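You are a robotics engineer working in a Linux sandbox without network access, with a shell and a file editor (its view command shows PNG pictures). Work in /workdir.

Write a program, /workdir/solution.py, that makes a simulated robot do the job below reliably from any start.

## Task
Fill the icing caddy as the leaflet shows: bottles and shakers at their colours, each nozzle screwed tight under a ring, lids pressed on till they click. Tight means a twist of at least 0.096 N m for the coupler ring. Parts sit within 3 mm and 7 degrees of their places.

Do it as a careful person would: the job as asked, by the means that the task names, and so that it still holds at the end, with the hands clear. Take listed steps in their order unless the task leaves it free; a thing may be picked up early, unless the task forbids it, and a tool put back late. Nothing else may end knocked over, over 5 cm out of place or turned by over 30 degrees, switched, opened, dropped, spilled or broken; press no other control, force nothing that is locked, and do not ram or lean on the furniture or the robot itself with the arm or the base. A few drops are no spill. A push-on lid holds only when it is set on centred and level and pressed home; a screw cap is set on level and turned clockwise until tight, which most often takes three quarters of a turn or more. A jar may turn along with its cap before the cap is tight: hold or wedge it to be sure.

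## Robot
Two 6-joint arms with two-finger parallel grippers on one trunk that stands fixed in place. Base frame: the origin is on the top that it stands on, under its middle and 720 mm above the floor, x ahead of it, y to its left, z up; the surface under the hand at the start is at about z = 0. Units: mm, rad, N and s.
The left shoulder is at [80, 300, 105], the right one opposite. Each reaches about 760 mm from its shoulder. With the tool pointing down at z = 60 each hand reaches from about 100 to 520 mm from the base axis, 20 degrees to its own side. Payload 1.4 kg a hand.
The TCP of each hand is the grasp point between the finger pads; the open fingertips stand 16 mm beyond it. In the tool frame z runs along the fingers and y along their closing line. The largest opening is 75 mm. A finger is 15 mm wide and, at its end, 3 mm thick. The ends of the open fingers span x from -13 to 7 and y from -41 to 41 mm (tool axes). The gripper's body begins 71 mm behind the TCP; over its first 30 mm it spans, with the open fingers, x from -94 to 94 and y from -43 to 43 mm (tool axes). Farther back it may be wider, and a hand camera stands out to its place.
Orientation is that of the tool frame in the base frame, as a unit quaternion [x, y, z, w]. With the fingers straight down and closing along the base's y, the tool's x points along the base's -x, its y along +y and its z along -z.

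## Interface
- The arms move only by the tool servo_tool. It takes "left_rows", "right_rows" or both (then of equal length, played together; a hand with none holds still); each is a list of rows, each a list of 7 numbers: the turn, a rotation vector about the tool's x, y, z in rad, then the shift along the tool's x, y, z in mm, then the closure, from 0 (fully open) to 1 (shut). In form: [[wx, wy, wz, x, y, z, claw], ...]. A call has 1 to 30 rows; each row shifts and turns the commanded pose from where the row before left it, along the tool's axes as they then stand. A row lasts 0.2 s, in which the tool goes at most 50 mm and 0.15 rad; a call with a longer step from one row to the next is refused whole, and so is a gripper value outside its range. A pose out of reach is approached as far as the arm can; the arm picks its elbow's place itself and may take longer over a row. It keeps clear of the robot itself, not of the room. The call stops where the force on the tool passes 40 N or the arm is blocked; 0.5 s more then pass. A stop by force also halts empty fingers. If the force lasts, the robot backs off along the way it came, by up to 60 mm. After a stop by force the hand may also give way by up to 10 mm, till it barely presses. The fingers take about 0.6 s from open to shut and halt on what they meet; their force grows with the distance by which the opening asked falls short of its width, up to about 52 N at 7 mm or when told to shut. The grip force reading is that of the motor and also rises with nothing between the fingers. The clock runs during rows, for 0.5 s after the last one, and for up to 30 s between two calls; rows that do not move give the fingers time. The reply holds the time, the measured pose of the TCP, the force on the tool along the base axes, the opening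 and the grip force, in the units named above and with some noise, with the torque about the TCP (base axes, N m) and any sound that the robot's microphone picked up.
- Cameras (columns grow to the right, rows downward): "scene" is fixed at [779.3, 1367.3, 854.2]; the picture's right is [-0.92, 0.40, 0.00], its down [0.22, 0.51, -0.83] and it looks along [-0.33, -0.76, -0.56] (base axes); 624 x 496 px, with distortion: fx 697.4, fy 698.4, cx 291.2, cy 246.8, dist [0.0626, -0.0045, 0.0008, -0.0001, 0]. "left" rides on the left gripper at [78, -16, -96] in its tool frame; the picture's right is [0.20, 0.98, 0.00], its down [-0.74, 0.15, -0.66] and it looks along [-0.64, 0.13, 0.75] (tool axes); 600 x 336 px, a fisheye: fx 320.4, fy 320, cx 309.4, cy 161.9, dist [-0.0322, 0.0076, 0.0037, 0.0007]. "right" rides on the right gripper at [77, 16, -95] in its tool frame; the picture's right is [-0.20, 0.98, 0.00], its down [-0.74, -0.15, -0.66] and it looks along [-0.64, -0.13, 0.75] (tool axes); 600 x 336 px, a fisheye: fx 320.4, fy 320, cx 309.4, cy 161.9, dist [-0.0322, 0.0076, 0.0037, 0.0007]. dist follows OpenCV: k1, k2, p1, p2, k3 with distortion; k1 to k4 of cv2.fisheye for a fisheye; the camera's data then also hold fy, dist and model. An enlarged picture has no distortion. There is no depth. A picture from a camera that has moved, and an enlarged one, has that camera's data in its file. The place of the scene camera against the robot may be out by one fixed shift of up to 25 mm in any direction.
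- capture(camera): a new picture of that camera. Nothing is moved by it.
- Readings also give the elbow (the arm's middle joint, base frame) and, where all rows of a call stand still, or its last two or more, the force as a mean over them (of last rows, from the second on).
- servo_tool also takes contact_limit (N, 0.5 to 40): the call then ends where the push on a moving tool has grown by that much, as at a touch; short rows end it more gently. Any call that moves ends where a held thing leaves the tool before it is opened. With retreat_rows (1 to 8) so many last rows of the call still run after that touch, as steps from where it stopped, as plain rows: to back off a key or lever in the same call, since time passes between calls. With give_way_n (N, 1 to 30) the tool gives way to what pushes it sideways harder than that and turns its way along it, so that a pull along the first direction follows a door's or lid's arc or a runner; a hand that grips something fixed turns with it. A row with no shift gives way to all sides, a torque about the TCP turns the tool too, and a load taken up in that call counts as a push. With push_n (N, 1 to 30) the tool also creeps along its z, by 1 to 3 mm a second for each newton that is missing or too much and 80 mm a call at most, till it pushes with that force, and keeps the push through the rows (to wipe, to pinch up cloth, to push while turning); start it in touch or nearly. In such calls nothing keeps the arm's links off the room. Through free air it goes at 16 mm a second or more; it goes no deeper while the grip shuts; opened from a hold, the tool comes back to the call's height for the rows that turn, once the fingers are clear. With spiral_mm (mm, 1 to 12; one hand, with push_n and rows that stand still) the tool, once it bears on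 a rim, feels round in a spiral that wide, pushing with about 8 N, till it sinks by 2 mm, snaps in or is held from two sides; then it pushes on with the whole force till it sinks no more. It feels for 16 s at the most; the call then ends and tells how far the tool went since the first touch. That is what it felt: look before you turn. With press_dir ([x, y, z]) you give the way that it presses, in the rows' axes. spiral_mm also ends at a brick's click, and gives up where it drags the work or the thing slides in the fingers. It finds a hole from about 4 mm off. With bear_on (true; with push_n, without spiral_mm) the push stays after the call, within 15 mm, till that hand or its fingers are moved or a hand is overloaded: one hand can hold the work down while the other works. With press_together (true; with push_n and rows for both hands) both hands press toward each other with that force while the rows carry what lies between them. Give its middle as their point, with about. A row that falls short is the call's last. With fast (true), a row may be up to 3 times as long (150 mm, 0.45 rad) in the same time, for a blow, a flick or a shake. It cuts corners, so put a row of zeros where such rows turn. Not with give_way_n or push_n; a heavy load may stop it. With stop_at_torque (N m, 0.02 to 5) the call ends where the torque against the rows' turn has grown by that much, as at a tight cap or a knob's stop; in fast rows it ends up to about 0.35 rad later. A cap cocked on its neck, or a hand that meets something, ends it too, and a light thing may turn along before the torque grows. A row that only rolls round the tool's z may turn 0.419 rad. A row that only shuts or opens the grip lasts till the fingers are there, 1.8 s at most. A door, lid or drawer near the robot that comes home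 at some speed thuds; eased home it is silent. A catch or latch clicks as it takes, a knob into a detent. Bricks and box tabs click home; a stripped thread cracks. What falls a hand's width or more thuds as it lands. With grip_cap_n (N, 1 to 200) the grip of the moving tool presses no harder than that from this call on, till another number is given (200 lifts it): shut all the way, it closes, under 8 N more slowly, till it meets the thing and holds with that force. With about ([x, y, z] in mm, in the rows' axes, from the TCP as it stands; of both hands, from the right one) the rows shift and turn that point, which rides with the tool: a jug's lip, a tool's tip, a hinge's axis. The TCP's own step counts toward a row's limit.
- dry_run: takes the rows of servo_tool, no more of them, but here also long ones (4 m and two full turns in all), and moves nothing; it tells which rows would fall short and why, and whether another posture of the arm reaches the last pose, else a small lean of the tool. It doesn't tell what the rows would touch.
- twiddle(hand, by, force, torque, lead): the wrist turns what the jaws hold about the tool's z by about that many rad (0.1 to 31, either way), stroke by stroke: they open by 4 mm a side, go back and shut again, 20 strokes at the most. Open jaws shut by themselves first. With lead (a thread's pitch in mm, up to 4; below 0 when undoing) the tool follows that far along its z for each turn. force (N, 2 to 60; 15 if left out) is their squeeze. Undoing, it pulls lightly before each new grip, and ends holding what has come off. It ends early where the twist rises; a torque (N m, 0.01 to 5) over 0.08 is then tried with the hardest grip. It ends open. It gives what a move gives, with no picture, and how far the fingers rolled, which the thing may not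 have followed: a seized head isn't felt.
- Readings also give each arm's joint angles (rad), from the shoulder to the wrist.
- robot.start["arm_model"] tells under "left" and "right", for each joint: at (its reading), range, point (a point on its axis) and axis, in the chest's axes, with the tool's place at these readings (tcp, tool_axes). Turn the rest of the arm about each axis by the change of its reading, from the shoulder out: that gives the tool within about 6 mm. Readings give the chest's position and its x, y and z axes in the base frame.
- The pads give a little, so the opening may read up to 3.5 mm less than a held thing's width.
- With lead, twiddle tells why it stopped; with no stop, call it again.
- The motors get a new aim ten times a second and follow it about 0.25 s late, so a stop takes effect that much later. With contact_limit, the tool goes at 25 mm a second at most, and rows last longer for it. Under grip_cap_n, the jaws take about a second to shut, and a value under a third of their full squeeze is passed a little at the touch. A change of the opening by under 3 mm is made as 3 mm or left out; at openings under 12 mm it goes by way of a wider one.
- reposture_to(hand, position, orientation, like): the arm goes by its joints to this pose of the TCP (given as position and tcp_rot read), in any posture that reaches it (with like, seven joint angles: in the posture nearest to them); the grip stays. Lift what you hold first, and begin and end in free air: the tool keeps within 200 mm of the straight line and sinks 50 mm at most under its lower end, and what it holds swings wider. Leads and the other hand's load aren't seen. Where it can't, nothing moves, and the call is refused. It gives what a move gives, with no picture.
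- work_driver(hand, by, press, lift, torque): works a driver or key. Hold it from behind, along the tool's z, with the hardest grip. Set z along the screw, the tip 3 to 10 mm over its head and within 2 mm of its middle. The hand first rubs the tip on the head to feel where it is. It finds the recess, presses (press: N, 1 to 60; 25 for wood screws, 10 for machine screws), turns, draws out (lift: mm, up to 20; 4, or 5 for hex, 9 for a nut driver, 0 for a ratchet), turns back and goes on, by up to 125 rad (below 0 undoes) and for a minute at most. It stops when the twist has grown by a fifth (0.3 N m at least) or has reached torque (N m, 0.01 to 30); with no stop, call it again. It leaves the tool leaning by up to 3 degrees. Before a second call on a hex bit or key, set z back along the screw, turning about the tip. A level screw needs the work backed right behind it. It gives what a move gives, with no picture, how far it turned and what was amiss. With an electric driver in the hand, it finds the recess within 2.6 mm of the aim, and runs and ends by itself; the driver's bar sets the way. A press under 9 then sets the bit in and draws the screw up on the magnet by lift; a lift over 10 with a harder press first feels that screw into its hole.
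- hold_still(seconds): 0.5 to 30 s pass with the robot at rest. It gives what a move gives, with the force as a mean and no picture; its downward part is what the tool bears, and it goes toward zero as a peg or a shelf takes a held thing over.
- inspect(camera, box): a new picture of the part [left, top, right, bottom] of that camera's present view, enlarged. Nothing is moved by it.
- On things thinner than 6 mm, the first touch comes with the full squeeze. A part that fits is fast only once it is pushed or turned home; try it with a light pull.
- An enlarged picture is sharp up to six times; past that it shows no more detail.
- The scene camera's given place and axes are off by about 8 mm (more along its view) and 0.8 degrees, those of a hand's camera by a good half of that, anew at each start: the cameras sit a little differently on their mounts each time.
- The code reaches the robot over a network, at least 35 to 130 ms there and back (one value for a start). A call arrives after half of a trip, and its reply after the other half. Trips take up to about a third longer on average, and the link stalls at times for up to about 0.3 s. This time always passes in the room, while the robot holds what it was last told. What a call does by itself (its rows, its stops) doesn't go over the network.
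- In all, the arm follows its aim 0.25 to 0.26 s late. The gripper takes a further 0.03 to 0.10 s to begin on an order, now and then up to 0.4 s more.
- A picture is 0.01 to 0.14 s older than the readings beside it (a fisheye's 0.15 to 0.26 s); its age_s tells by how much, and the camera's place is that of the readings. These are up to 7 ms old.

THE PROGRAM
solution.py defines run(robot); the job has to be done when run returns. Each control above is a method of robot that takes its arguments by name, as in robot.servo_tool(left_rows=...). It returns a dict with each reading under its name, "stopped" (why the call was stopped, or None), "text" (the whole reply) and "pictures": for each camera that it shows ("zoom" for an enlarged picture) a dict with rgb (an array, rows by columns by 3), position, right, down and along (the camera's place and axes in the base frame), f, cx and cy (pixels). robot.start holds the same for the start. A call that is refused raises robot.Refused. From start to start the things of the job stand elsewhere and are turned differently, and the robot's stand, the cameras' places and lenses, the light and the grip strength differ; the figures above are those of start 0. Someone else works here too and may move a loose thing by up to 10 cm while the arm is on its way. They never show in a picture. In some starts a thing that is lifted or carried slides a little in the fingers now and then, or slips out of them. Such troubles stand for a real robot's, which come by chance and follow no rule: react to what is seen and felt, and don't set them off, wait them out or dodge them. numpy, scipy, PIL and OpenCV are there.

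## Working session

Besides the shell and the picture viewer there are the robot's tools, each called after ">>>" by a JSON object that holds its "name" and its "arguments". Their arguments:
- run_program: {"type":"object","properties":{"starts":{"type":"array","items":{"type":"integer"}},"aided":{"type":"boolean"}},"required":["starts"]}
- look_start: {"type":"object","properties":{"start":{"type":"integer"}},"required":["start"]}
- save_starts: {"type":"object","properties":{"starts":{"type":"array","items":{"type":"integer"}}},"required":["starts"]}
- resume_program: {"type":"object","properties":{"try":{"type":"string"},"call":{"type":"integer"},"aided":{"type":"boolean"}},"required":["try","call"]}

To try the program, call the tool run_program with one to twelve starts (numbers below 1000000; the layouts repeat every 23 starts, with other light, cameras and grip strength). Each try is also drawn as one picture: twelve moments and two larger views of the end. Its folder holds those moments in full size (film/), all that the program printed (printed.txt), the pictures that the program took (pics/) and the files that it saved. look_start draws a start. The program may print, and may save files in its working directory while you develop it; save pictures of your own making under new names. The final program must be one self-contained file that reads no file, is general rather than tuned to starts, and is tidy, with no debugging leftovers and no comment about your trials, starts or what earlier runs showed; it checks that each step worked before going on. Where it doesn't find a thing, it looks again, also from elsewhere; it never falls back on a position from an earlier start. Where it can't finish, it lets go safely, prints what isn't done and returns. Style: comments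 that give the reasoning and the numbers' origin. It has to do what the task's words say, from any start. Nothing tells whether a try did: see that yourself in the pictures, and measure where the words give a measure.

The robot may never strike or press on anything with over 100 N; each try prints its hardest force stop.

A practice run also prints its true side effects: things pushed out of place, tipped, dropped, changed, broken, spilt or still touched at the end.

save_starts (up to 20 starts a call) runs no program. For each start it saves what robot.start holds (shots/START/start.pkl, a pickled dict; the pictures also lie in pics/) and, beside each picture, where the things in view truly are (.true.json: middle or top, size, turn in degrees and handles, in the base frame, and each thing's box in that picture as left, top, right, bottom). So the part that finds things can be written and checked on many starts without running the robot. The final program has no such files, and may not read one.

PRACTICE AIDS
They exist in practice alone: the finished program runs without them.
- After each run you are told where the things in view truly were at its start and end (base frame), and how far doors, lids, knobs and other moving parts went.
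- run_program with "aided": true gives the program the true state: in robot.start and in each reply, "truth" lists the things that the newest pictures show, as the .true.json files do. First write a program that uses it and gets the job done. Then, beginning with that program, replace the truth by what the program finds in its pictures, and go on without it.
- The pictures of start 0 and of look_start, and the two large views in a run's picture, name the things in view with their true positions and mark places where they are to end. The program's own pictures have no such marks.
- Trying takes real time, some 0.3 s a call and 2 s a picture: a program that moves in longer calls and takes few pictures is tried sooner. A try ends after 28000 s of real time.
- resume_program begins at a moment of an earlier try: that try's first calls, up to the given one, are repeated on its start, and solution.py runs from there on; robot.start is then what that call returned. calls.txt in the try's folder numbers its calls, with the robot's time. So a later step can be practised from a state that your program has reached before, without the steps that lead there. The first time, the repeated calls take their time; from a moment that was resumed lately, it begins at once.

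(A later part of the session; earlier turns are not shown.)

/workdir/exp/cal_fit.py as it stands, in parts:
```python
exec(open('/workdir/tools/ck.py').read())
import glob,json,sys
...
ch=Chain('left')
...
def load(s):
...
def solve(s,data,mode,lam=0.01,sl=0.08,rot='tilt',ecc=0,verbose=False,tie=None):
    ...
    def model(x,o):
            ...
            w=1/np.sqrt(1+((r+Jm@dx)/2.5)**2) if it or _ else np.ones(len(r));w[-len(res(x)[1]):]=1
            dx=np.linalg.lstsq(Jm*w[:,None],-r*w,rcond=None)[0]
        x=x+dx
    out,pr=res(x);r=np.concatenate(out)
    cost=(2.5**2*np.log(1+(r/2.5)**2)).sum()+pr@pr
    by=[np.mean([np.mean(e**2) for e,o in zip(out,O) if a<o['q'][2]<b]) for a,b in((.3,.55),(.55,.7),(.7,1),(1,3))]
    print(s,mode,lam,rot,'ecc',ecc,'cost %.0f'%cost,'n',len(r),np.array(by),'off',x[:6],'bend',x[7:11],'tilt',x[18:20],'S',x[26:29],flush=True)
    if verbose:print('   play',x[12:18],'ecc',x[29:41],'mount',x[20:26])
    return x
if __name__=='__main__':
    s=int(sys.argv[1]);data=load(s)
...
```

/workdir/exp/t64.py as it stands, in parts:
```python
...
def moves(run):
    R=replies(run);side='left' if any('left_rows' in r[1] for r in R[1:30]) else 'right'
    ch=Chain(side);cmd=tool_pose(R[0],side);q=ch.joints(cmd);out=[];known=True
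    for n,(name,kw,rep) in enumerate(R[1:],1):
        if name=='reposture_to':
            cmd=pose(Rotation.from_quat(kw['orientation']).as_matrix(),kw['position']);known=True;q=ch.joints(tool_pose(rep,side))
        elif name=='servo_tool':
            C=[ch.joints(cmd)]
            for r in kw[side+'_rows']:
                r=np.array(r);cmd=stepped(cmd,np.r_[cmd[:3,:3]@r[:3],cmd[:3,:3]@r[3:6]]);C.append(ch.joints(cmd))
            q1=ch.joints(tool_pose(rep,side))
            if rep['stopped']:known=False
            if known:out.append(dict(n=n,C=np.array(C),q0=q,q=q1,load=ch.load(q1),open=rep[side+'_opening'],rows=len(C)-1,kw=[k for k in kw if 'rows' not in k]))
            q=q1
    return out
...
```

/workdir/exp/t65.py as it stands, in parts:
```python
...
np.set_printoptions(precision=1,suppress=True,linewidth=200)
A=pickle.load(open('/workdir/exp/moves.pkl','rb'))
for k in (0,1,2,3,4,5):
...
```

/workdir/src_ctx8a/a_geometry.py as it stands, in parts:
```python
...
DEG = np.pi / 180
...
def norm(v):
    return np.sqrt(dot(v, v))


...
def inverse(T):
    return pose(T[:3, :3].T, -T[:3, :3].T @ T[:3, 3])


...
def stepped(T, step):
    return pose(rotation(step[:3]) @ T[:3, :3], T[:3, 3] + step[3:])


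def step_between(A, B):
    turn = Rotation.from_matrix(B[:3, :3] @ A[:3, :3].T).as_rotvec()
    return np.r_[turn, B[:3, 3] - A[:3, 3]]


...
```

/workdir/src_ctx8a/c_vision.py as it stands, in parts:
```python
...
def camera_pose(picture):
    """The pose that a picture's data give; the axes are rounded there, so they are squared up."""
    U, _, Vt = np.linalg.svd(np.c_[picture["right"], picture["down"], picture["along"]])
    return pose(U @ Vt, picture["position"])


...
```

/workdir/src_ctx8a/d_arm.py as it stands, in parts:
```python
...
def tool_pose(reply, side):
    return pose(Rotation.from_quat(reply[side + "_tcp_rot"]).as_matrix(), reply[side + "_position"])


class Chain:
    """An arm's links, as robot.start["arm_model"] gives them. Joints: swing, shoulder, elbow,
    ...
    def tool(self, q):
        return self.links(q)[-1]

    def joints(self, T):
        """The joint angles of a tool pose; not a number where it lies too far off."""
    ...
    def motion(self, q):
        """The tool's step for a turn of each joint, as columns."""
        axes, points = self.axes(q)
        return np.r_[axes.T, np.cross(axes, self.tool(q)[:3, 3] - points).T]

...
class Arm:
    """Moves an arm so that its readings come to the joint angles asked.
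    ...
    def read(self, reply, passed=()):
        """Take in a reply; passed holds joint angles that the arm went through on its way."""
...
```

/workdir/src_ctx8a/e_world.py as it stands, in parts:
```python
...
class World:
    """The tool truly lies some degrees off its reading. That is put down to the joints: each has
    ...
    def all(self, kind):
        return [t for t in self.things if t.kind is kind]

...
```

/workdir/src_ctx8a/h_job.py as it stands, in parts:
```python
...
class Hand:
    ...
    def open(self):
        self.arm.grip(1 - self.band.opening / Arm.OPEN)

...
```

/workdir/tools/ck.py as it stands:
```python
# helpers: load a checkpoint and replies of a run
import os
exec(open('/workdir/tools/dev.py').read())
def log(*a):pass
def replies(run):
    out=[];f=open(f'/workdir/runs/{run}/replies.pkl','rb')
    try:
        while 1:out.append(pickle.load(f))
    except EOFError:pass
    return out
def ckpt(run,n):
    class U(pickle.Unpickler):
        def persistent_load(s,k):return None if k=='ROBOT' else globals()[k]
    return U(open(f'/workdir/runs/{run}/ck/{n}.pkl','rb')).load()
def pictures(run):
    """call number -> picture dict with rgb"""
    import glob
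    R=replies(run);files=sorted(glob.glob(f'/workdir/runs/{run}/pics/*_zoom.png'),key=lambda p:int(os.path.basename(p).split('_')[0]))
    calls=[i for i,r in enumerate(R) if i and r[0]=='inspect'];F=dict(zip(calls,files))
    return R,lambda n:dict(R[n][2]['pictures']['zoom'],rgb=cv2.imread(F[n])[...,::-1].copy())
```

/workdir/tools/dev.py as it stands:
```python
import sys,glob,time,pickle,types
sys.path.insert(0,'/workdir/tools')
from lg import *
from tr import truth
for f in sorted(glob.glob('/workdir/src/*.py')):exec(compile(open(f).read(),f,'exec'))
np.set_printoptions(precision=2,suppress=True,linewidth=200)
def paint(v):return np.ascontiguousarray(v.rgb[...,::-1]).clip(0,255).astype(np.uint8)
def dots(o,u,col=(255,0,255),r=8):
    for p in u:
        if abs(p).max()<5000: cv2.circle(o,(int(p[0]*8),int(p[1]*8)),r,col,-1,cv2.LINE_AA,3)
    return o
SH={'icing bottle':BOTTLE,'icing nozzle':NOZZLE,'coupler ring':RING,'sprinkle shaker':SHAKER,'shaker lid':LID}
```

```bash
cd /workdir; export OPENBLAS_NUM_THREADS=1; python3 - <<'E'
s=open('exp/cal_fit.py').read()
s=s.replace("    return x\nif","""    if verbose>1:
        mount=stepped(D['mount'],x[20:26]*[DEG,DEG,DEG,1,1,1]);P=[stepped(L,np.r_[0,0,x[N+3*i+2]*DEG,x[N+3*i:N+3*i+2],0]) for i,L in enumerate(th)]
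        for e,o in sorted(zip(out,O),key=lambda p:p[1]['q'][2]):
            if np.mean(e**2)>2 or o['q'][2]<.62:
                C=inverse(model(x,o)@mount);r=np.concatenate([m['L']@step_between(m['guess'],C@P[m['k']])-m['b'] for m in o['ms']]);J=np.vstack([m['J'] for m in o['ms']])
                dq=np.linalg.solve(J.T@J+np.eye(6)/(1*DEG)**2,J.T@r)
                print('    %.1f'%np.mean(e**2),o['q'],[m['k'] for m in o['ms']],'tcp',(ch.motion(o['q'])@dq)/[DEG,DEG,DEG,1,1,1],'left %.1f'%np.mean((r-J@dq)**2),'JS',o['Ji'][1:4,3:]@x[26:29])
    return x
if""")
open('exp/cal_fit.py','w').write(s)
E
L="[dict(mode='lin',lam=0.01,verbose=2)]"
(timeout 560 python3 exp/cal_fit.py 58 "$L" > /tmp/a58 2>&1 &  timeout 560 python3 exp/cal_fit.py 60 "$L" > /tmp/a60 2>&1; wait); cat /tmp/a58 /tmp/a60 | sed -E 's/ +/ /g' | cut -c1-170
```

```text
58 lin 0.01 tilt ecc 0 cost 1302 n 1338 [9.41 1.08 0.49 2.54] off [ 0.49 0.39 0.46 -5.59 1.76 0.36] bend [ 0.05 -0.04 0.35 1.03] tilt [ 0.06 -1.2 ] S [-22.87 1.33 3.1 ]
 play [ 0.17 -0.01 -0.04 0.02 0.08 0.04] ecc [ 0. 0. 0. 0. 0. -0. -0. 0. -0. 0. -0. -0.] mount [-0.05 0.07 0.03 -0.16 -0.26 -0.06]
 0.7 [0.2 0.95 0.45 1.4 0.31 1.52] [np.int64(2), np.int64(3), np.int64(4)] tcp [-0.12 -0.04 0.2 0.07 0.33 0.13] left 0.6 JS [-0.28 0.53 -0.24]
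 0.6 [ 0.24 0.94 0.45 1.17 0.07 -0.86] [np.int64(1), np.int64(2), np.int64(17)] tcp [ 0.03 0.18 0.02 -0.7 -0.61 -0.2 ] left 0.4 JS [-0.28 0.52 -0.24]
 50.4 [-0.17 0.92 0.48 1.3 0.18 -0.87] [np.int64(3), np.int64(4)] tcp [ 0.8 -3.25 -0.7 5.8 -4.91 11.66] left 1.4 JS [-0.27 0.5 -0.23]
 0.7 [ 0.04 0.97 0.49 1.02 0.23 -0.85] [np.int64(1), np.int64(2), np.int64(3)] tcp [-0.04 0.25 0.09 -0.85 -0.9 -0.73] left 0.3 JS [-0.28 0.51 -0.23]
 13.0 [0.09 0.94 0.5 1.4 0.29 0.08] [np.int64(1), np.int64(2), np.int64(3)] tcp [ 0.44 -2.09 0.21 6.32 -1.02 7.74] left 0.5 JS [-0.26 0.47 -0.21]
 0.7 [ 0.21 0.84 0.5 1.4 -0.25 0.76] [np.int64(1), np.int64(2), np.int64(3), np.int64(4)] tcp [ 0.11 -0.03 0.06 -0.78 -0.06 1.35] left 0.5 JS [-0.24 0.43 -0.19]
 0.6 [-0.01 0.96 0.5 1.27 -0.47 1.48] [np.int64(1), np.int64(2), np.int64(4)] tcp [ 0.03 -0.27 0.12 0.38 -0.23 0.95] left 0.3 JS [-0.26 0.49 -0.22]
 26.5 [0.1 0.91 0.54 1.35 0.21 0.92] [np.int64(2), np.int64(3)] tcp [-0.01 -2.61 -0.18 7.27 1.2 10.1 ] left 0.4 JS [-0.24 0.43 -0.19]
 0.4 [ 0.4 0.85 0.54 1.33 -0.02 1.13] [np.int64(1), np.int64(3), np.int64(4), np.int64(17)] tcp [ 0.11 -0.12 -0.03 0.16 0.28 0.65] left 0.4 JS [-0.21 0.37 -0.16]
 0.5 [-0.12 0.47 0.54 1.37 0.65 -1.81] [0] tcp [-0.05 0.14 -0.01 0.91 -0.49 -0.93] left 0.1 JS [-0.16 0.25 -0.09]
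 1.0 [-0.18 0.82 0.55 1.31 -0.49 0.42] [np.int64(2), np.int64(3)] tcp [ 0.08 -0.24 0.35 -0.26 -1.56 -0.31] left 0.5 JS [-0.22 0.38 -0.16]
 10.7 [ 0.1 0.86 0.56 1.46 0.95 -1.98] [0] tcp [-0.23 -1.17 -0.03 0.88 0.06 5.82] left 0.4 JS [-0.21 0.37 -0.15]
 0.2 [0.17 0.65 0.57 1.45 0.33 1.96] [0] tcp [ 0.08 -0.08 0.11 -0.66 0.25 1.22] left 0.0 JS [-0.18 0.3 -0.11]
 0.7 [-0.18 0.92 0.57 1.02 -0.37 -0.17] [np.int64(1), np.int64(2), np.int64(3)] tcp [-0.11 -0.1 0.05 0.45 -1.11 -0.13] left 0.5 JS [-0.22 0.4 -0.18]
 0.5 [0.41 0.73 0.59 1.37 0.34 1.7 ] [np.int64(1), np.int64(4), np.int64(5)] tcp [-0.16 0.11 0.1 -0.96 0.57 -0.43] left 0.3 JS [-0.16 0.28 -0.11]
 0.3 [ 0.01 0.6 0.61 1.41 0.92 -1.57] [0] tcp [-0.08 0.17 -0.02 0.83 -0.23 -1.08] left 0.0 JS [-0.17 0.27 -0.1 ]
 1.0 [ 0.08 0.8 0.62 1.42 0.11 -1.08] [np.int64(2), np.int64(3), np.int64(4), np.int64(5)] tcp [ 0.36 0.03 0.09 0.33 -1.25 -0.35] left 0.7 JS [-0.19 0.33 -0.14]
 10.7 [ 0.06 0.69 1.01 1.1 -0.43 0.21] [np.int64(3), np.int64(17)] tcp [-0.1 1.33 0.19 -4.91 -0.1 -5.64] left 0.6 JS [-0.12 0.19 -0.07]
 19.9 [-0.09 0.19 1.17 1.16 0.27 1.98] [0] tcp [ 0.22 1.53 0.06 -1.94 -0.15 -8.82] left 0.0 JS [-0.09 0.1 -0.01]
 2.1 [-1.29 -0.09 1.41 1.39 -0.18 -1.04] [0] tcp [-0.07 0.21 0.04 -1.79 -0.35 0.12] left 0.0 JS [-0.02 -0. 0.03]
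 35.9 [-0.04 0.18 1.69 1.04 0.06 0.86] [np.int64(0), np.int64(1), np.int64(3), np.int64(4)] tcp [ 1.04 0.05 -0.7 -5.94 0.26 -1.13] left 19.0 JS [-0.09 0.09 -0. ]
 25.4 [-0.89 0.14 1.76 0.96 -0.08 1.09] [np.int64(6), np.int64(7), np.int64(10), np.int64(11)] tcp [ 2.52 1.86 -0.17 -6.43 8.78 -12.85] left 0.3 JS [-0.06 0.05 0.01]
 31.8 [0.5 0.04 1.86 0.91 0.08 0.35] [np.int64(4), np.int64(5)] tcp [-1.13 2.23 0.08 -9.95 -4.95 -8.71] left 0.6 JS [-0.07 0.06 0.01]
 9.8 [-0.73 0.01 1.89 1.25 0.01 0.53] [np.int64(6), np.int64(7), np.int64(8), np.int64(10)] tcp [ 1.45 1.19 -0.13 -3.59 4.99 -5.31] left 0.2 JS [-0.07 0.06 0.01]
60 lin 0.01 tilt ecc 0 cost 812 n 1380 [0.88 0.59 0.44 2.36] off [-0.41 0.88 0.46 4.43 -1.62 2.83] bend [ 0.03 -0.01 0.33 1.62] tilt [ 0.03 -1.62] S [19.31 -3.74 -3.01]
 play [ 0.18 0.05 -0.01 0.02 0.08 0.03] ecc [ 0. -0. -0. 0. -0. -0. 0. 0. -0. -0. -0. -0.] mount [-0.11 0.08 0.03 -0.05 -0.22 0.16]
 0.5 [ 0.37 0.87 0.47 1.09 0.22 -1.71] [np.int64(1), np.int64(2), np.int64(3), np.int64(4)] tcp [-0.06 0.16 0.1 -0.49 -0.07 -0.49] left 0.3 JS [ 0.19 -0.34 0.15]
 0.6 [-0.09 0.86 0.48 1.02 0.14 -0.88] [np.int64(2), np.int64(3), np.int64(16)] tcp [ 0.02 0.19 0.01 -0.29 -0.96 -1.06] left 0.5 JS [ 0.22 -0.4 0.18]
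 1.2 [ 0.05 0.97 0.5 1.02 -0.37 0.41] [np.int64(2), np.int64(16)] tcp [ 0.02 0.07 0.41 -1.8 -0.72 1.11] left 0.4 JS [ 0.22 -0.41 0.19]
 0.5 [ 0.12 0.89 0.53 1.18 -0.2 1.31] [np.int64(1), np.int64(2), np.int64(3)] tcp [ 0.04 -0.12 0.22 -0.62 -0.04 1.4 ] left 0.2 JS [ 0.2 -0.36 0.16]
 0.5 [0.55 0.78 0.53 1.23 0.34 1.29] [np.int64(1), np.int64(3)] tcp [-0.14 -0.02 0.29 -1.2 1.04 0.42] left 0.2 JS [ 0.13 -0.22 0.08]
 1.0 [ 0.08 0.86 0.54 1.1 0.41 -1.09] [np.int64(3), np.int64(16)] tcp [ 0.1 0.21 -0.06 -0.16 -0.82 -1.76] left 0.6 JS [ 0.19 -0.33 0.14]
 2.0 [ 0.12 0.91 0.55 1.09 -0.1 -1.07] [np.int64(1), np.int64(2), np.int64(3), np.int64(4)] tcp [-0.18 -0.01 -0.31 -0.8 -1.75 0.63] left 1.6 JS [ 0.19 -0.34 0.15]
 0.5 [-0.1 0.81 0.55 0.97 0.03 -0.79] [np.int64(1), np.int64(2), np.int64(16)] tcp [-0.12 -0.01 -0.04 -0.91 -0.7 1.51] left 0.2 JS [ 0.19 -0.33 0.14]
 0.7 [ 0.09 0.82 0.55 1.12 -0.43 -1.64] [np.int64(1), np.int64(3), np.int64(4)] tcp [ 0.01 -0.06 -0.05 0.24 -0.3 0.43] left 0.6 JS [ 0.18 -0.32 0.14]
 0.5 [0.6 0.89 0.57 1.26 0.31 1.42] [np.int64(1), np.int64(3), np.int64(4), np.int64(5)] tcp [ 0.05 0. 0.18 -0.59 0.88 0.81] left 0.4 JS [ 0.12 -0.22 0.08]
 0.3 [ 0. 0.55 0.58 1.21 0.68 -1.96] [0] tcp [-0.11 0.3 0.02 1.45 0.25 -2.21] left 0.0 JS [ 0.14 -0.21 0.07]
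 0.2 [ 0.05 0.92 0.6 1.23 0.21 -1.69] [np.int64(2), np.int64(16)] tcp [ 0.11 0.01 -0.02 0.03 -0.08 -0.55] left 0.2 JS [ 0.17 -0.31 0.13]
 1.3 [ 0.08 0.81 0.62 1.24 -0.25 -1.28] [np.int64(1), np.int64(2), np.int64(3), np.int64(4), np.int64(5)] tcp [ 0.03 -0.04 -0.11 0.01 -0.25 -0.08] left 1.3 JS [ 0.16 -0.2
 0.9 [ 0.23 0.94 0.62 1.04 0.13 -1.28] [np.int64(2), np.int64(3)] tcp [ 0.29 -0.02 -0.32 -0.08 -0.47 -0.33] left 0.6 JS [ 0.16 -0.29 0.12]
 2.3 [-0.35 0.78 0.86 1.23 -0.15 1.77] [np.int64(0)] tcp [-0.26 0.03 0.07 -0.65 -0.2 -1.99] left 0.2 JS [ 0.12 -0.19 0.07]
 122.3 [-0.28 0.15 1.61 0.75 -0.05 1.31] [np.int64(0)] tcp [-0.96 -3.22 0.25 8.39 -0.87 22.05] left 0.3 JS [ 0.07 -0.07 -0. ]
```

```bash
cd /workdir; export OPENBLAS_NUM_THREADS=1; cat > exp/t67.py <<'E'
exec(open('/workdir/tools/ck.py').read())
import glob
np.set_printoptions(precision=2,suppress=True,linewidth=200)
def diffs(run,show):
    R=replies(run);side='left' if any('left_rows' in r[1] for r in R[1:30]) else 'right'
    W=World(Arm(type('R',(),{'start':R[0]}),side),R[0]);ch=Chain(side);last=None;out=[];qq=[None,None]
    for n,(name,kw,rep) in enumerate(R[1:],1):
        if name=='inspect':
            p=rep['pictures']['zoom'];T=camera_pose(p)@inverse(W.given_mount)
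            d=step_between(last,T);out.append(norm(d[3:]))
            if out[-1]>show:print(run,n,R[n-1][0],len(R[n-1][1].get(side+'_rows',[])),'age',p.get('age_s'),'t',R[n-1][2].get('time'),rep.get('time'),'q',ch.joints(T),'from',qq[0],'d',d/[DEG,DEG,DEG,1,1,1])
            last=T
        elif side+'_tcp_rot' in rep:
            last=tool_pose(rep,side);qq=[qq[1],ch.joints(last)[:4]]
    return np.array(out)
for run in ('036_start58','036_start60'):diffs(run,1.5)
for run in sorted(glob.glob('/workdir/runs/033_*')):
    d=diffs(run.split('/')[-1],99);print(run[-7:],len(d),np.quantile(d,[.5,.9,.99,1]),(d>1.5).sum())
E
timeout 500 python3 exp/t67.py | sed -E 's/ +/ /g' | cut -c1-190
```

```text
Traceback (most recent call last):
  File "/workdir/exp/t67.py", line 16, in <module>
    for run in ('036_start58','036_start60'):diffs(run,1.5)
                                             ~~~~~^^^^^^^^^
  File "/workdir/exp/t67.py", line 5, in diffs
    R=replies(run);side='left' if any('left_rows' in r[1] for r in R[1:30]) else 'right'
  File "<string>", line 6, in replies
FileNotFoundError: [Errno 2] No such file or directory: '/workdir/runs/036_start58/replies.pkl'
```

```bash
cd /workdir; export OPENBLAS_NUM_THREADS=1; sed -i "s/^for run in ('036.*//; s/,99)/,2.5)/" exp/t67.py; timeout 500 python3 exp/t67.py | sed -E 's/ +/ /g' | cut -c1-190 | tail -50; sed -n 100,112p runs/036_start60/calls.txt | cut -c1-200
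```

```text
start47 166 [0.48 1.15 1.51 1.74] 3
start49 307 [0.37 1.01 1.54 1.65] 4
start51 312 [0.35 0.71 0.96 1.05] 0
start54 267 [0.33 0.9 1.35 1.43] 0
start55 300 [0.38 0.82 1.43 1.67] 2
start57 216 [0.31 1.08 1.44 1.65] 2
start58 229 [0.42 1.3 1.9 2.28] 10
033_start59 123 servo_tool 15 age 0.174 t 195.8 None q [ 0.06 0.07 1.99 0.4 0. -0.01] from [0.31 1.04 0.52 0.87] d [ 0.03 -0.42 -0.1 1.78 -0.15 2.94]
033_start59 190 servo_tool 17 age 0.18 t 331.8 None q [ 0.27 0.03 2.27 -0.03 0.67 0.39] from [0.3 1.18 0.47 0.54] d [-0.34 1.17 -0.09 -4.92 -0.58 -4.44]
start59 134 [0.43 1.55 2.98 6.65] 18
start60 143 [0.41 1.25 1.57 1.94] 3
start61 236 [0.36 0.77 1.28 1.35] 0
start64 646 [0.24 1.46 1.88 2.14] 60
start67 407 [0.33 0.93 1.39 1.6 ] 1
100 126.5 s servo_tool
101 126.6 s inspect
102 130.6 s servo_tool
103 130.7 s inspect
104 134.0 s servo_tool
105 134.1 s inspect
106 136.5 s servo_tool
107 136.6 s inspect
108 136.8 s inspect
109 140.8 s servo_tool
110 140.8 s inspect
111 141.1 s inspect
112 145.2 s servo_tool
```

```bash
cd /workdir; export OPENBLAS_NUM_THREADS=1; cat > exp/t68.py <<'E'
exec(open('/workdir/tools/ck.py').read())
np.set_printoptions(precision=2,suppress=True,linewidth=200)
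A=pickle.load(open('/workdir/exp/moves.pkl','rb'));X=[]
for run,M in A.items():
    R=replies(run);side='left' if any('left_rows' in r[1] for r in R[1:30]) else 'right'
    W=World(Arm(type('R',(),{'start':R[0]}),side),R[0]);ch=Chain(side)
    for m in M:
        n=m['n']
        if n+1<len(R) and R[n+1][0]=='inspect' and m['rows']>5:
            T=camera_pose(R[n+1][2]['pictures']['zoom'])@inverse(W.given_mount)
            d=norm((T-tool_pose(R[n][2],side))[:3,3])
            t0=next((R[k][2]['time'] for k in range(n-1,0,-1) if 'time' in R[k][2]),0)
            v=np.abs(np.diff(m['C'],axis=0));X.append([v.max(),v.max(0).argmax(),d,m['q'][2],np.maximum(v-.2,0).sum(0).max(),R[n][2]['time']-t0-m['rows']*.2,norm((ch.tool(m['C'][-1])-ch.tool(m['q']))[:3,3])])
X=np.array(X)
for a,b in zip([0,.05,.1,.15,.2,.25,.3,.4,.5],[.05,.1,.15,.2,.25,.3,.4,.5,2]):
    k=(X[:,0]>a)&(X[:,0]<=b);print(a,b,k.sum(),np.bincount(X[k,1].astype(int),minlength=6),'d',np.quantile(X[k,2],[.5,.9,.99,1]),'extra t',np.quantile(X[k,5],[.1,.5]),'miss',np.quantile(X[k,6],[.5,.9,1]))
for a,b in zip([.3,.55,.7,.9,1.2,1.6],[.55,.7,.9,1.2,1.6,3]):
    k=(X[:,3]>a)&(X[:,3]<=b);print('elbow',a,b,k.sum(),'d',np.quantile(X[k,2],[.5,.9,.99,1]))
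E
timeout 500 python3 exp/t68.py
```

```text
0 0.05 1318 [ 10 315 326 397  95 175] d [0.41 0.91 1.42 1.85] extra t [0.6 0.7] miss [ 9.38 15.56 50.91]
0.05 0.1 1258 [124 457 418 155  15  89] d [0.49 1.23 1.76 2.03] extra t [0.6 0.7] miss [ 9.64 16.1  70.92]
0.1 0.15 1011 [ 22  19 250  47   3 670] d [0.42 1.03 1.62 2.14] extra t [0.6 0.6] miss [ 7.57 11.49 34.66]
0.15 0.2 244 [  7   4 188  29   0  16] d [0.5  1.16 1.83 2.28] extra t [0.7 0.9] miss [ 7.76 15.94 29.9 ]
0.2 0.25 82 [ 0  0 71 11  0  0] d [0.65 1.29 2.15 3.44] extra t [0.7  0.95] miss [10.27 17.23 23.29]
0.25 0.3 16 [ 0  0 16  0  0  0] d [1.   1.64 5.93 6.65] extra t [0.9  1.05] miss [10.54 15.21 17.83]
0.3 0.4 1 [0 0 1 0 0 0] d [0.37 0.37 0.37 0.37] extra t [1.5 1.5] miss [15.6 15.6 15.6]Traceback (most recent call last):
  File "/workdir/exp/t68.py", line 16, in <module>
    k=(X[:,0]>a)&(X[:,0]<=b);print(a,b,k.sum(),np.bincount(X[k,1].astype(int),minlength=6),'d',np.quantile(X[k,2],[.5,.9,.99,1]),'extra t',np.quantile(X[k,5],[.1,.5]),'miss',np.quantile(X[k,6],[.5,.9,1]))
                                                                                               ~~~~~~~~~~~^^^^^^^^^^^^^^^^^^^^^^
    return _quantile_unchecked(
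        a, q, axis, out, overwrite_input, method, keepdims, weights)
    return _ureduce(a,
                    func=_quantile_ureduce_func,
    ...<5 lines>...
                    overwrite_input=overwrite_input,
                    method=method)
    r = func(a, **kwargs)
    result = _quantile(arr,
                       quantiles=q,
    ...<2 lines>...
                       out=out,
                       weights=wgt)
    slices_having_nans = np.isnan(arr[-1, ...])
                                  ~~~^^^^^^^^^
IndexError: index -1 is out of bounds for axis 0 with size 0
```

```bash
cd /workdir; export OPENBLAS_NUM_THREADS=1; cat > exp/t69.py <<'E'
exec(open('/workdir/tools/ck.py').read())
np.set_printoptions(precision=1,suppress=True,linewidth=200)
A=pickle.load(open('/workdir/exp/moves.pkl','rb'));SH={a[0]:a[1] for a in pickle.load(open('exp/shifts.pkl','rb'))}
ch=Chain('left')
def nudge(q,S):
    J=ch.motion(q)*np.array([1]*3+[1e-3]*3)[:,None]
    return J.T@np.linalg.solve(J@J.T+1e-4*np.eye(6),np.r_[0,0,0,S[:2]*1e-3,-S[0]*.17e-3])
rows=[]
for ri,(run,M) in enumerate(A.items()):
    S=SH[run]
    for m in M:
        if m['rows']<5 or np.ptp(m['C'][-3:],axis=0).max()>1e-5 or m['kw'] or not np.isfinite(m['C']).all():continue
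        C=np.array([c+nudge(c,S) for c in m['C']]);q=m['q']+nudge(m['q'],S);q0=m['q0']+nudge(m['q0'],S)
        if m['q'][2]<.65 or q[3]>1.5:continue
        for k in range(6):
            c=C[:,k];d=np.diff(c);nz=np.nonzero(np.abs(d)>1e-5)[0]
            if not len(nz):continue
            e=nz[-1];w=np.sign(d[e]);i=e
            while i>0 and d[i-1]*w>=0:i-=1
            run_=abs(c[e+1]-c[i])
            speed=abs(c[e+1]-c[max(e-2,0)])/3
            rows.append([ri,m['n'],k,w,abs(m['load'][k]),m['load'][k],(c[-1]-q[k])*1e3,run_*1e3,speed*1e3,(q[k]-q0[k])*w*1e3,q[k],i>0,m['open']])
pickle.dump(np.array(rows),open('exp/fr.pkl','wb'))
E
timeout 550 python3 exp/t69.py; cat > exp/t70.py <<'E'
import pickle,numpy as np
np.set_printoptions(precision=1,suppress=True,linewidth=200)
R=pickle.load(open('/workdir/exp/fr.pkl','rb'))
def rob(X,y):
    w=np.ones(len(y))
    for _ in range(8):
        b=np.linalg.lstsq(X*w[:,None],y*w,rcond=None)[0];r=y-X@b;s=1.48*np.median(abs(r));w=1/np.sqrt(1+(r/2/s)**2)
    return b,r,s
mad=lambda r:1.48*np.median(abs(r-np.median(r))) if len(r) else 0
for k in range(6):
    a=R[R[:,2]==k];w,L,SL,d,run,speed,moved,q=a[:,3],a[:,4],a[:,5],a[:,6],a[:,7],a[:,8],a[:,9],a[:,10]
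    X=np.c_[w,w*L,np.ones(len(a)),SL] if k in(1,3) else np.c_[w,np.ones(len(a))]
    g=(run>80)&(moved>30)
    b,_,s=rob(X[g],d[g]);r=d-X@b
    print('joint',k,b.round(2),'sd %.1f'%s,'n',g.sum())
    print('   by speed',[(lo,int(m.sum()),round(np.median((r*w)[m]),1),round(mad((r*w)[m]),1)) for lo,hi in zip([0,2,4,8,16,32],[2,4,8,16,32,999]) if (m:=g&(speed>=lo)&(speed<hi)).sum()>8].__repr__().replace('np.float64',''))
    lag=X[:,0]*b[0]*w+(L*b[1] if k in(1,3) else 0)
    ex=run-2*lag
    print('   by excess run',[(lo,int(m.sum()),round(np.median((r*w)[m]),1),round(mad((r*w)[m]),1)) for lo,hi in zip([-40,-10,0,5,10,20,40],[-10,0,5,10,20,40,80]) if (m:=(a[:,11]>0)&(ex>=lo)&(ex<hi)).sum()>8].__repr__().replace('np.float64',''))
    # correlation of residuals vs distance in q, same run
    ok=ex>5;out=[]
    for lo,hi in ((0,.005),(.005,.015),(.015,.04),(.04,.1),(.1,.3),(.3,2)):
        P={1:[],-1:[]}
        for ri in np.unique(a[:,0]):
            i=np.flatnonzero(ok&(a[:,0]==ri));rr=np.clip(r[i],-3*s,3*s);D=np.abs(q[i][:,None]-q[i]);m=(D>=lo)&(D<hi)&np.triu(np.ones(D.shape,bool),1)
            for sg in(1,-1):P[sg]+=list(np.outer(rr,rr)[m&(np.outer(w[i],w[i])==sg)])
        out.append('%.3f: %.0f/%.0f'%(lo,np.mean(P[1]),np.mean(P[-1])))
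    print('   var %.0f'%np.mean(np.clip(r[ok],-3*s,3*s)**2),'cov same/opposite way',out)
    out=[]
    for lagn in (1,2,4,10,30):
        i=np.flatnonzero(ok);rr=np.clip(r[i],-3*s,3*s);same=w[i][lagn:]==w[i][:-lagn];p=rr[lagn:]*rr[:-lagn];out.append('%d: %.0f/%.0f'%(lagn,p[same].mean(),p[~same].mean()))
    print('   by moves apart',out)
E
python3 exp/t70.py
```

```text
joint 0 [ 7.4 -0.6] sd 3.2 n 1190
   by speed [(2, 67, (-0.7), (3.3)), (4, 295, (0.7), (2.2)), (8, 180, (0.0), (3.0)), (16, 422, (-0.6), (2.9)), (32, 218, (0.4), (4.4))]
   by excess run [(-40, 839, (-3.9), (4.3)), (-10, 130, (-4.0), (7.9)), (0, 320, (-2.7), (2.6)), (5, 471, (-1.0), (2.5)), (10, 184, (-0.2), (3.2)), (40, 13, (0.4), (0.8))]
   var 11 cov same/opposite way ['0.000: 5/4', '0.005: 4/4', '0.015: 2/1', '0.040: 2/1', '0.100: 2/1', '0.300: 1/0']
   by moves apart ['1: 6/3', '2: 6/1', '4: 5/2', '10: 3/2', '30: 1/-0']
joint 1 [ 9.1  1.7  1.1 -0.8] sd 5.3 n 1287
   by speed [(0, 22, (-4.4), (5.5)), (2, 38, (-0.7), (7.6)), (4, 161, (-1.7), (5.6)), (8, 546, (-0.2), (4.6)), (16, 281, (0.8), (5.9)), (32, 239, (2.5), (6.1))]
   by excess run [(-40, 289, (-1.2), (8.3)), (-10, 178, (-5.5), (6.8)), (0, 178, (-3.6), (5.8)), (5, 175, (-0.2), (5.3)), (10, 308, (0.4), (5.0)), (20, 163, (-0.6), (6.1)), (40, 99, (-0.9), (5.0))]
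   var 34 cov same/opposite way ['0.000: 24/5', '0.005: 22/3', '0.015: 8/3', '0.040: 6/3', '0.100: 5/3', '0.300: 3/4']
   by moves apart ['1: 18/11', '2: 16/7', '4: 15/6', '10: 11/6', '30: 7/3']
joint 2 [17.6 -1.7] sd 8.2 n 2284
   by speed [(2, 22, (0.7), (10.8)), (4, 263, (3.0), (8.3)), (8, 731, (-0.9), (7.8)), (16, 809, (1.0), (9.1)), (32, 453, (-1.3), (7.8))]
   by excess run [(-40, 220, (-6.4), (10.8)), (-10, 39, (-6.2), (9.4)), (0, 43, (-6.8), (8.9)), (5, 62, (-3.2), (7.0)), (10, 241, (-3.1), (6.8)), (20, 337, (-2.5), (9.8)), (40, 154, (-0.3), (9.6))]
   var 98 cov same/opposite way ['0.000: 60/45', '0.005: 56/44', '0.015: 36/31', '0.040: 20/20', '0.100: 17/14', '0.300: 10/16']
   by moves apart ['1: 55/45', '2: 51/39', '4: 40/40', '10: 34/35', '30: 23/24']
joint 3 [13.8  5.8 -1.  -3.7] sd 7.1 n 2015
   by speed [(0, 13, (-0.4), (4.0)), (2, 68, (-3.4), (5.9)), (4, 348, (3.6), (9.1)), (8, 269, (-2.1), (6.5)), (16, 995, (0.2), (6.7)), (32, 322, (-1.4), (6.9))]
   by excess run [(-40, 173, (-10.4), (11.0)), (-10, 74, (-7.8), (5.5)), (0, 74, (-8.9), (7.7)), (5, 103, (-4.7), (9.4)), (10, 354, (-1.2), (6.2)), (20, 330, (-1.7), (6.4)), (40, 121, (-1.4), (8.1))]
   var 65 cov same/opposite way ['0.000: 22/19', '0.005: 15/17', '0.015: 5/6', '0.040: 5/3', '0.100: 4/4', '0.300: 10/11']
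   by moves apart ['1: 30/20', '2: 19/19', '4: 16/18', '10: 15/14', '30: 11/11']
joint 4 [16.2  1.8] sd 5.2 n 569
   by speed [(0, 10, (-3.8), (3.0)), (2, 63, (-2.5), (4.9)), (4, 141, (-1.1), (4.2)), (8, 164, (-0.1), (5.2)), (16, 130, (1.6), (5.6)), (32, 61, (3.5), (4.4))]
   by excess run [(-40, 1325, (-10.2), (8.3)), (-10, 307, (-6.2), (3.0)), (0, 282, (-4.5), (3.2)), (5, 280, (-4.1), (3.1)), (10, 130, (-2.5), (3.5))]
   var 27 cov same/opposite way ['0.000: 16/-1', '0.005: 16/-1', '0.015: 16/-1', '0.040: 14/-2', '0.100: 10/-4', '0.300: -4/4']
   by moves apart ['1: 15/1', '2: 12/2', '4: 9/0', '10: 8/2', '30: 5/0']
joint 5 [13.4 -0.8] sd 4.2 n 1514
   by speed [(2, 37, (-1.0), (3.9)), (4, 121, (-0.6), (4.0)), (8, 171, (0.3), (4.2)), (16, 282, (-0.0), (4.3)), (32, 896, (0.1), (4.3))]
   by excess run [(-40, 902, (-8.6), (8.5)), (10, 200, (0.2), (3.0)), (20, 614, (1.5), (3.6))]
   var 20 cov same/opposite way ['0.000: 16/20', '0.005: 18/20', '0.015: 9/7', '0.040: 4/-0', '0.100: 4/-1', '0.300: 5/1']
   by moves apart ['1: 10/5', '2: 9/4', '4: 8/4', '10: 8/2', '30: 4/1']
```

```bash
cd /workdir && wc -l src/* && cat src/d_arm.py
```

```text
   139 src/a_geometry.py
   221 src/b_shapes.py
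    45 src/bb_kinds.py
   221 src/c_vision.py
   212 src/d_arm.py
   193 src/e_world.py
   106 src/ee_room.py
   113 src/ef_pilot.py
   313 src/f_eyes.py
   139 src/g_plan.py
   477 src/h_job.py
    12 src/i_run.py
  2191 total
# ---------------------------------------------------------------------------------------------
# The arm: its links, and moves that allow for the friction of its joints
# ---------------------------------------------------------------------------------------------
def tool_pose(reply, side):
    return pose(Rotation.from_quat(reply[side + "_tcp_rot"]).as_matrix(), reply[side + "_position"])


class Chain:
    """An arm's links, as robot.start["arm_model"] gives them. Joints: swing, shoulder, elbow,
    wrist pitch, wrist yaw and roll, counted alike on both arms. Arrays of poses are taken too."""

    SHOULDER, UPPER, FORE, WRIST = 20.0, 264.03, 252.22, 74.02
    CROOK = 0.24  # the forearm's line lies off the elbow's zero by this angle
    TCP = np.array([44.0, 0.0, 166.28])  # from the wrist's centre, so off the roll axis
    LOW = np.array([-2.5, -1.535, CROOK + 0.2, -1.535, -1.535, -2.059])
    HIGH = np.array([2.5, 2.059, 3.054, 1.535, 1.535, 2.059])

    def __init__(self, side):
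        self.base = np.array([60.0, 300.0 if side == "left" else -300.0, 105.0])
        self.tilt = np.eye(3)  # of the whole arm

    def links(self, q):
        """The shoulder, the elbow, the wrist's two joints, and the tool's pose."""
        q = np.moveaxis(q, -1, 0)
        swing, pitch = self.tilt @ about(2, q[0]), q[1] + q[2] + q[3]
        points = [self.base + self.SHOULDER * swing[..., 0]]
        for length, angle in ((self.UPPER, q[1]), (self.FORE, q[1] + q[2] - self.CROOK),
                              (self.WRIST, pitch)):
            points.append(points[-1] + length * (swing @ about(1, angle))[..., 2])
        R = swing @ about(1, pitch) @ about(0, q[4]) @ about(2, q[5])
        return *points, pose(R, points[-1] + R @ self.TCP)

    def tool(self, q):
        return self.links(q)[-1]

    def joints(self, T):
        """The joint angles of a tool pose; not a number where it lies too far off."""
        wrist = (T[..., :3, 3] - T[..., :3, :3] @ self.TCP - self.base) @ self.tilt
        swing = np.arctan2(wrist[..., 1], wrist[..., 0])
        M = about(2, -swing) @ self.tilt.T @ T[..., :3, :3]
        pitch = np.arctan2(M[..., 0, 2], M[..., 2, 2]) % (2 * np.pi)
        out = norm(wrist[..., :2]) - self.SHOULDER - self.WRIST * np.sin(pitch)
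        shoulder, elbow = self.fold(out, wrist[..., 2] - self.WRIST * np.cos(pitch))
        return np.stack([swing, shoulder, elbow, pitch - shoulder - elbow,
                         -np.arcsin(np.clip(M[..., 1, 2], -1, 1)),
                         np.arctan2(M[..., 1, 0], M[..., 1, 1])], -1)

    def fold(self, out, up):
        """The shoulder's and elbow's angles that bring the forearm's end so far from the shoulder."""
        cosine = (out ** 2 + up ** 2 - self.UPPER ** 2 - self.FORE ** 2) / (2 * self.UPPER * self.FORE)
        bend = np.arccos(np.where(np.abs(cosine) < 1, cosine, np.nan))
        offset = np.arctan2(self.FORE * np.sin(bend), self.UPPER + self.FORE * np.cos(bend))
        return np.arctan2(out, up) - offset, bend + self.CROOK

    def raised(self, q, lift, outward):
        """Postures with the wrist moved up and outward. The hand keeps its pitch while it can."""
        swing, shoulder, elbow, pitch, yaw, roll = np.moveaxis(q, -1, 0)
        fore, pitch = shoulder + elbow - self.CROOK, shoulder + elbow + pitch
        up = self.UPPER * np.cos(shoulder) + self.FORE * np.cos(fore) + lift
        out = self.UPPER * np.sin(shoulder) + self.FORE * np.sin(fore) + outward
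        farthest = np.sqrt(np.maximum((self.UPPER + self.FORE - 0.5) ** 2 - up ** 2, 0))
        shoulder, elbow = self.fold(np.minimum(out, farthest), up)
        pitch = np.minimum(pitch - shoulder - elbow, np.maximum(q[..., 3], self.HIGH[3] - 0.04))
        return np.stack(np.broadcast_arrays(swing, shoulder, elbow, pitch, yaw, roll), -1)

    def leeway(self, q):
        """The least angle from a joint to its stop; negative where there is no such posture."""
        return np.nan_to_num(np.minimum(q - self.LOW, self.HIGH - q).min(-1), nan=-1.0)

    def axes(self, q):
        """Each joint's axis, and a point on it."""
        shoulder, elbow, pitch, yaw, T = self.links(q)
        across = self.tilt @ heading(q[0] + np.pi / 2)
        axes = [self.tilt @ UP, across, across, across, np.cross(across, unit(yaw - pitch)), T[:3, 2]]
        return np.array(axes), np.array([self.base, shoulder, elbow, pitch, yaw, yaw])

    def motion(self, q):
        """The tool's step for a turn of each joint, as columns."""
        axes, points = self.axes(q)
        return np.r_[axes.T, np.cross(axes, self.tool(q)[:3, 3] - points).T]

    def load(self, q):
        """Gravity's torque (N m) on each joint, from a rough guess at the links' masses."""
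        axes, points = self.axes(q)
        masses = ((1, 1.5, points[1:3].mean(0)), (2, 1.0, points[2:4].mean(0)), (3, 0.9, points[4]),
                  (5, 0.5, apply(self.tool(q), [-40, 0, -95])))
        return sum((np.arange(6) <= last) * (np.cross(at - points, -9.81e-3 * kg * UP) * axes).sum(1)
                   for last, kg, at in masses)


class Arm:
    """Moves an arm so that its readings come to the joint angles asked.

    Friction holds a joint until the command leads it by a lag of 10 to 20 mrad, which is 4 to
    8 mm at the tool. So the command is led by that lag, the way that the joint is to move. The
    lag, and an offset that is alike both ways, are learnt from where each move ends.
    """

    OPEN = 75.0
    STRIDE, TURN = 48.0, 0.145  # just under the most that a row may shift and turn
    BACKLASH = np.array([0.3, 0.3, 0.3, 0.5, 0.5, 1.2]) * DEG  # travel that takes up the play
    STIFFNESS = np.array([80, 80, 80, 10, 10, 10])  # N m per rad, from the force readings

    def __init__(self, robot, side):
        self.robot, self.side, self.chain = robot, side, Chain(side)
        self.closure, self.play, self.on_move = 0.0, np.zeros(6), None
        self.lag, self.offset = np.array([7, 14, 17, 19, 15, 15]) * 1e-3, np.zeros(6)
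        self.q, self.clicks = None, 0
        self.read(robot.start)
        self.command, self.adrift = self.tool, False

    def read(self, reply, passed=()):
        """Take in a reply; passed holds joint angles that the arm went through on its way."""
        self.reply = reply
        self.clicks += any(sound in str(reply.get("heard")) for sound in ("snap", "click"))
        self.opening = reply[self.side + "_opening"]
        self.tool = tool_pose(reply, self.side)
        q, play = self.chain.joints(self.tool), self.play
        steps = np.diff([q if self.q is None else self.q, *passed, q], axis=0)
        for step in steps:
            self.play = np.clip(self.play + 2 * step / self.BACKLASH, -1, 1)
        self.q = q
        if self.on_move:
            self.on_move(np.abs(steps).sum(), np.abs(self.play - play))

    def row(self, step, closure):
        """A step of the command, in the tool's own axes."""
        back = self.command[:3, :3].T
        return np.r_[back @ step[:3], back @ step[3:], closure].tolist()

    def clear_of_itself(self, q, opening):
        """Whether the robot lets the arm take this posture so near its own body."""
        row = self.row(step_between(self.command, self.chain.tool(q)), 1 - opening / self.OPEN)
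        return "no clear posture" not in self.robot.dry_run(**{self.side + "_rows": [row]})["text"]

    def send(self, commands, passed=(), **options):
        """Command these joint angles row by row. False if the robot stopped short."""
        rows = []
        if self.adrift:
            self.take_over()
        for T in self.chain.tool(np.clip(commands, self.chain.LOW + 0.004, self.chain.HIGH - 0.004)):
            step = step_between(self.command, T)
            count = int(max(norm(step[3:]) / self.STRIDE, norm(step[:3]) / self.TURN)) + 1
            for _ in range(count):
                rows.append(self.row(step / count, self.closure))
                self.command = stepped(self.command, step / count)
        for i in range(0, len(rows), 30):
            reply = self.robot.servo_tool(**{self.side + "_rows": rows[i:i + 30]}, **options)
            if reply["stopped"]:
                break
        self.read(reply, () if reply["stopped"] else passed)
        self.adrift |= bool(reply["stopped"])
        return not reply["stopped"]

    def take_over(self):
        """Rows count from the robot's last command. Once the robot has moved by itself that is
        not known, so it is set anew, to where the tool stands."""
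        self.command = self.tool
        with contextlib.suppress(self.robot.Refused):
            self.read(self.robot.reposture_to(
                hand=self.side, position=self.tool[:3, 3].tolist(),
                orientation=Rotation.from_matrix(self.tool[:3, :3]).as_quat().tolist(),
                like=self.reply[self.side + "_joint angles"]))
            self.adrift = False

    def timed(self, path, pace):
        """Joint angles a row apart along a path, easing in and out; pace is a share of full speed."""
        path = np.concatenate([np.linspace(a, b, 6, endpoint=False) for a, b in zip(path, path[1:])]
                              + [path[-1:]])
        T = self.chain.tool(path)
        turns = Rotation.from_matrix(T[1:, :3, :3] @ T[:-1, :3, :3].transpose(0, 2, 1)).magnitude()
        rows = np.maximum(norm(np.diff(T[:, :3, 3], axis=0)) / self.STRIDE, turns / self.TURN)
        rows = np.r_[0, np.cumsum(rows + 1e-9)] / (0.92 * pace)
        k = np.arange(int(rows[-1]) + 3)
        speed = np.minimum(np.minimum((k + 1) / 2, (k[::-1] + 0.5) / 3), 1)
        at = np.cumsum(speed) / speed.sum() * rows[-1]
        return np.stack([np.interp(at, rows, joint) for joint in path.T], 1)

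    def follow(self, *legs, learn=True, **options):
        """Go along legs, each a path of joint angles and a pace, with a halt after each."""
        here, rows = self.q, []
        for path, pace in legs:
            rows.append(self.timed(np.vstack([here, path]), pace))
            here = rows[-1][-1]
        ways = []
        for start, leg in zip([self.q] + [leg[-1] for leg in rows], rows):
            # A joint that has next to no way to go is left in the middle of its friction.
            ways.append(np.sign(np.diff(np.vstack([start, leg]), axis=0))
                        * (np.ptp(np.vstack([start, leg]), axis=0) > 1e-3))
        rows, ways = np.vstack(rows), np.vstack(ways)
        commands = rows + self.offset + self.lag * ways
        # The soft arm sways on for about a second, and for two with its elbow nearly straight.
        rest = [commands[-1]] * (8 if here[2] < 0.9 else 3)
        arrived = self.send(np.vstack([commands, *rest]), rows[:-1], **options)
        miss = step_between(self.tool, self.chain.tool(here))
        if arrived and learn and (norm(miss[3:]) > 25 or norm(miss[:3]) > 0.12):  # twice friction's lag
            arrived, self.adrift = False, True
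        if arrived and learn:
            short = np.clip(here - self.q, -0.02, 0.02) * np.abs(ways[-1])
            self.offset += 0.4 * short
            self.lag = np.clip(self.lag + 0.15 * short * ways[-1], 0.002, 0.03)
        return arrived

    def push(self, force):
        """Command each joint as far past where it stands as it takes to exert this force (N)."""
        turn = self.chain.motion(self.q)[3:].T @ force / 1000 / self.STIFFNESS
        return self.send([self.q + self.offset + turn] * 3)

    def grip(self, closure, **options):
        self.closure = closure
        row = {self.side + "_rows": [[0.0] * 6 + [float(closure)]]}
        self.read(self.robot.servo_tool(**row, **options))
```

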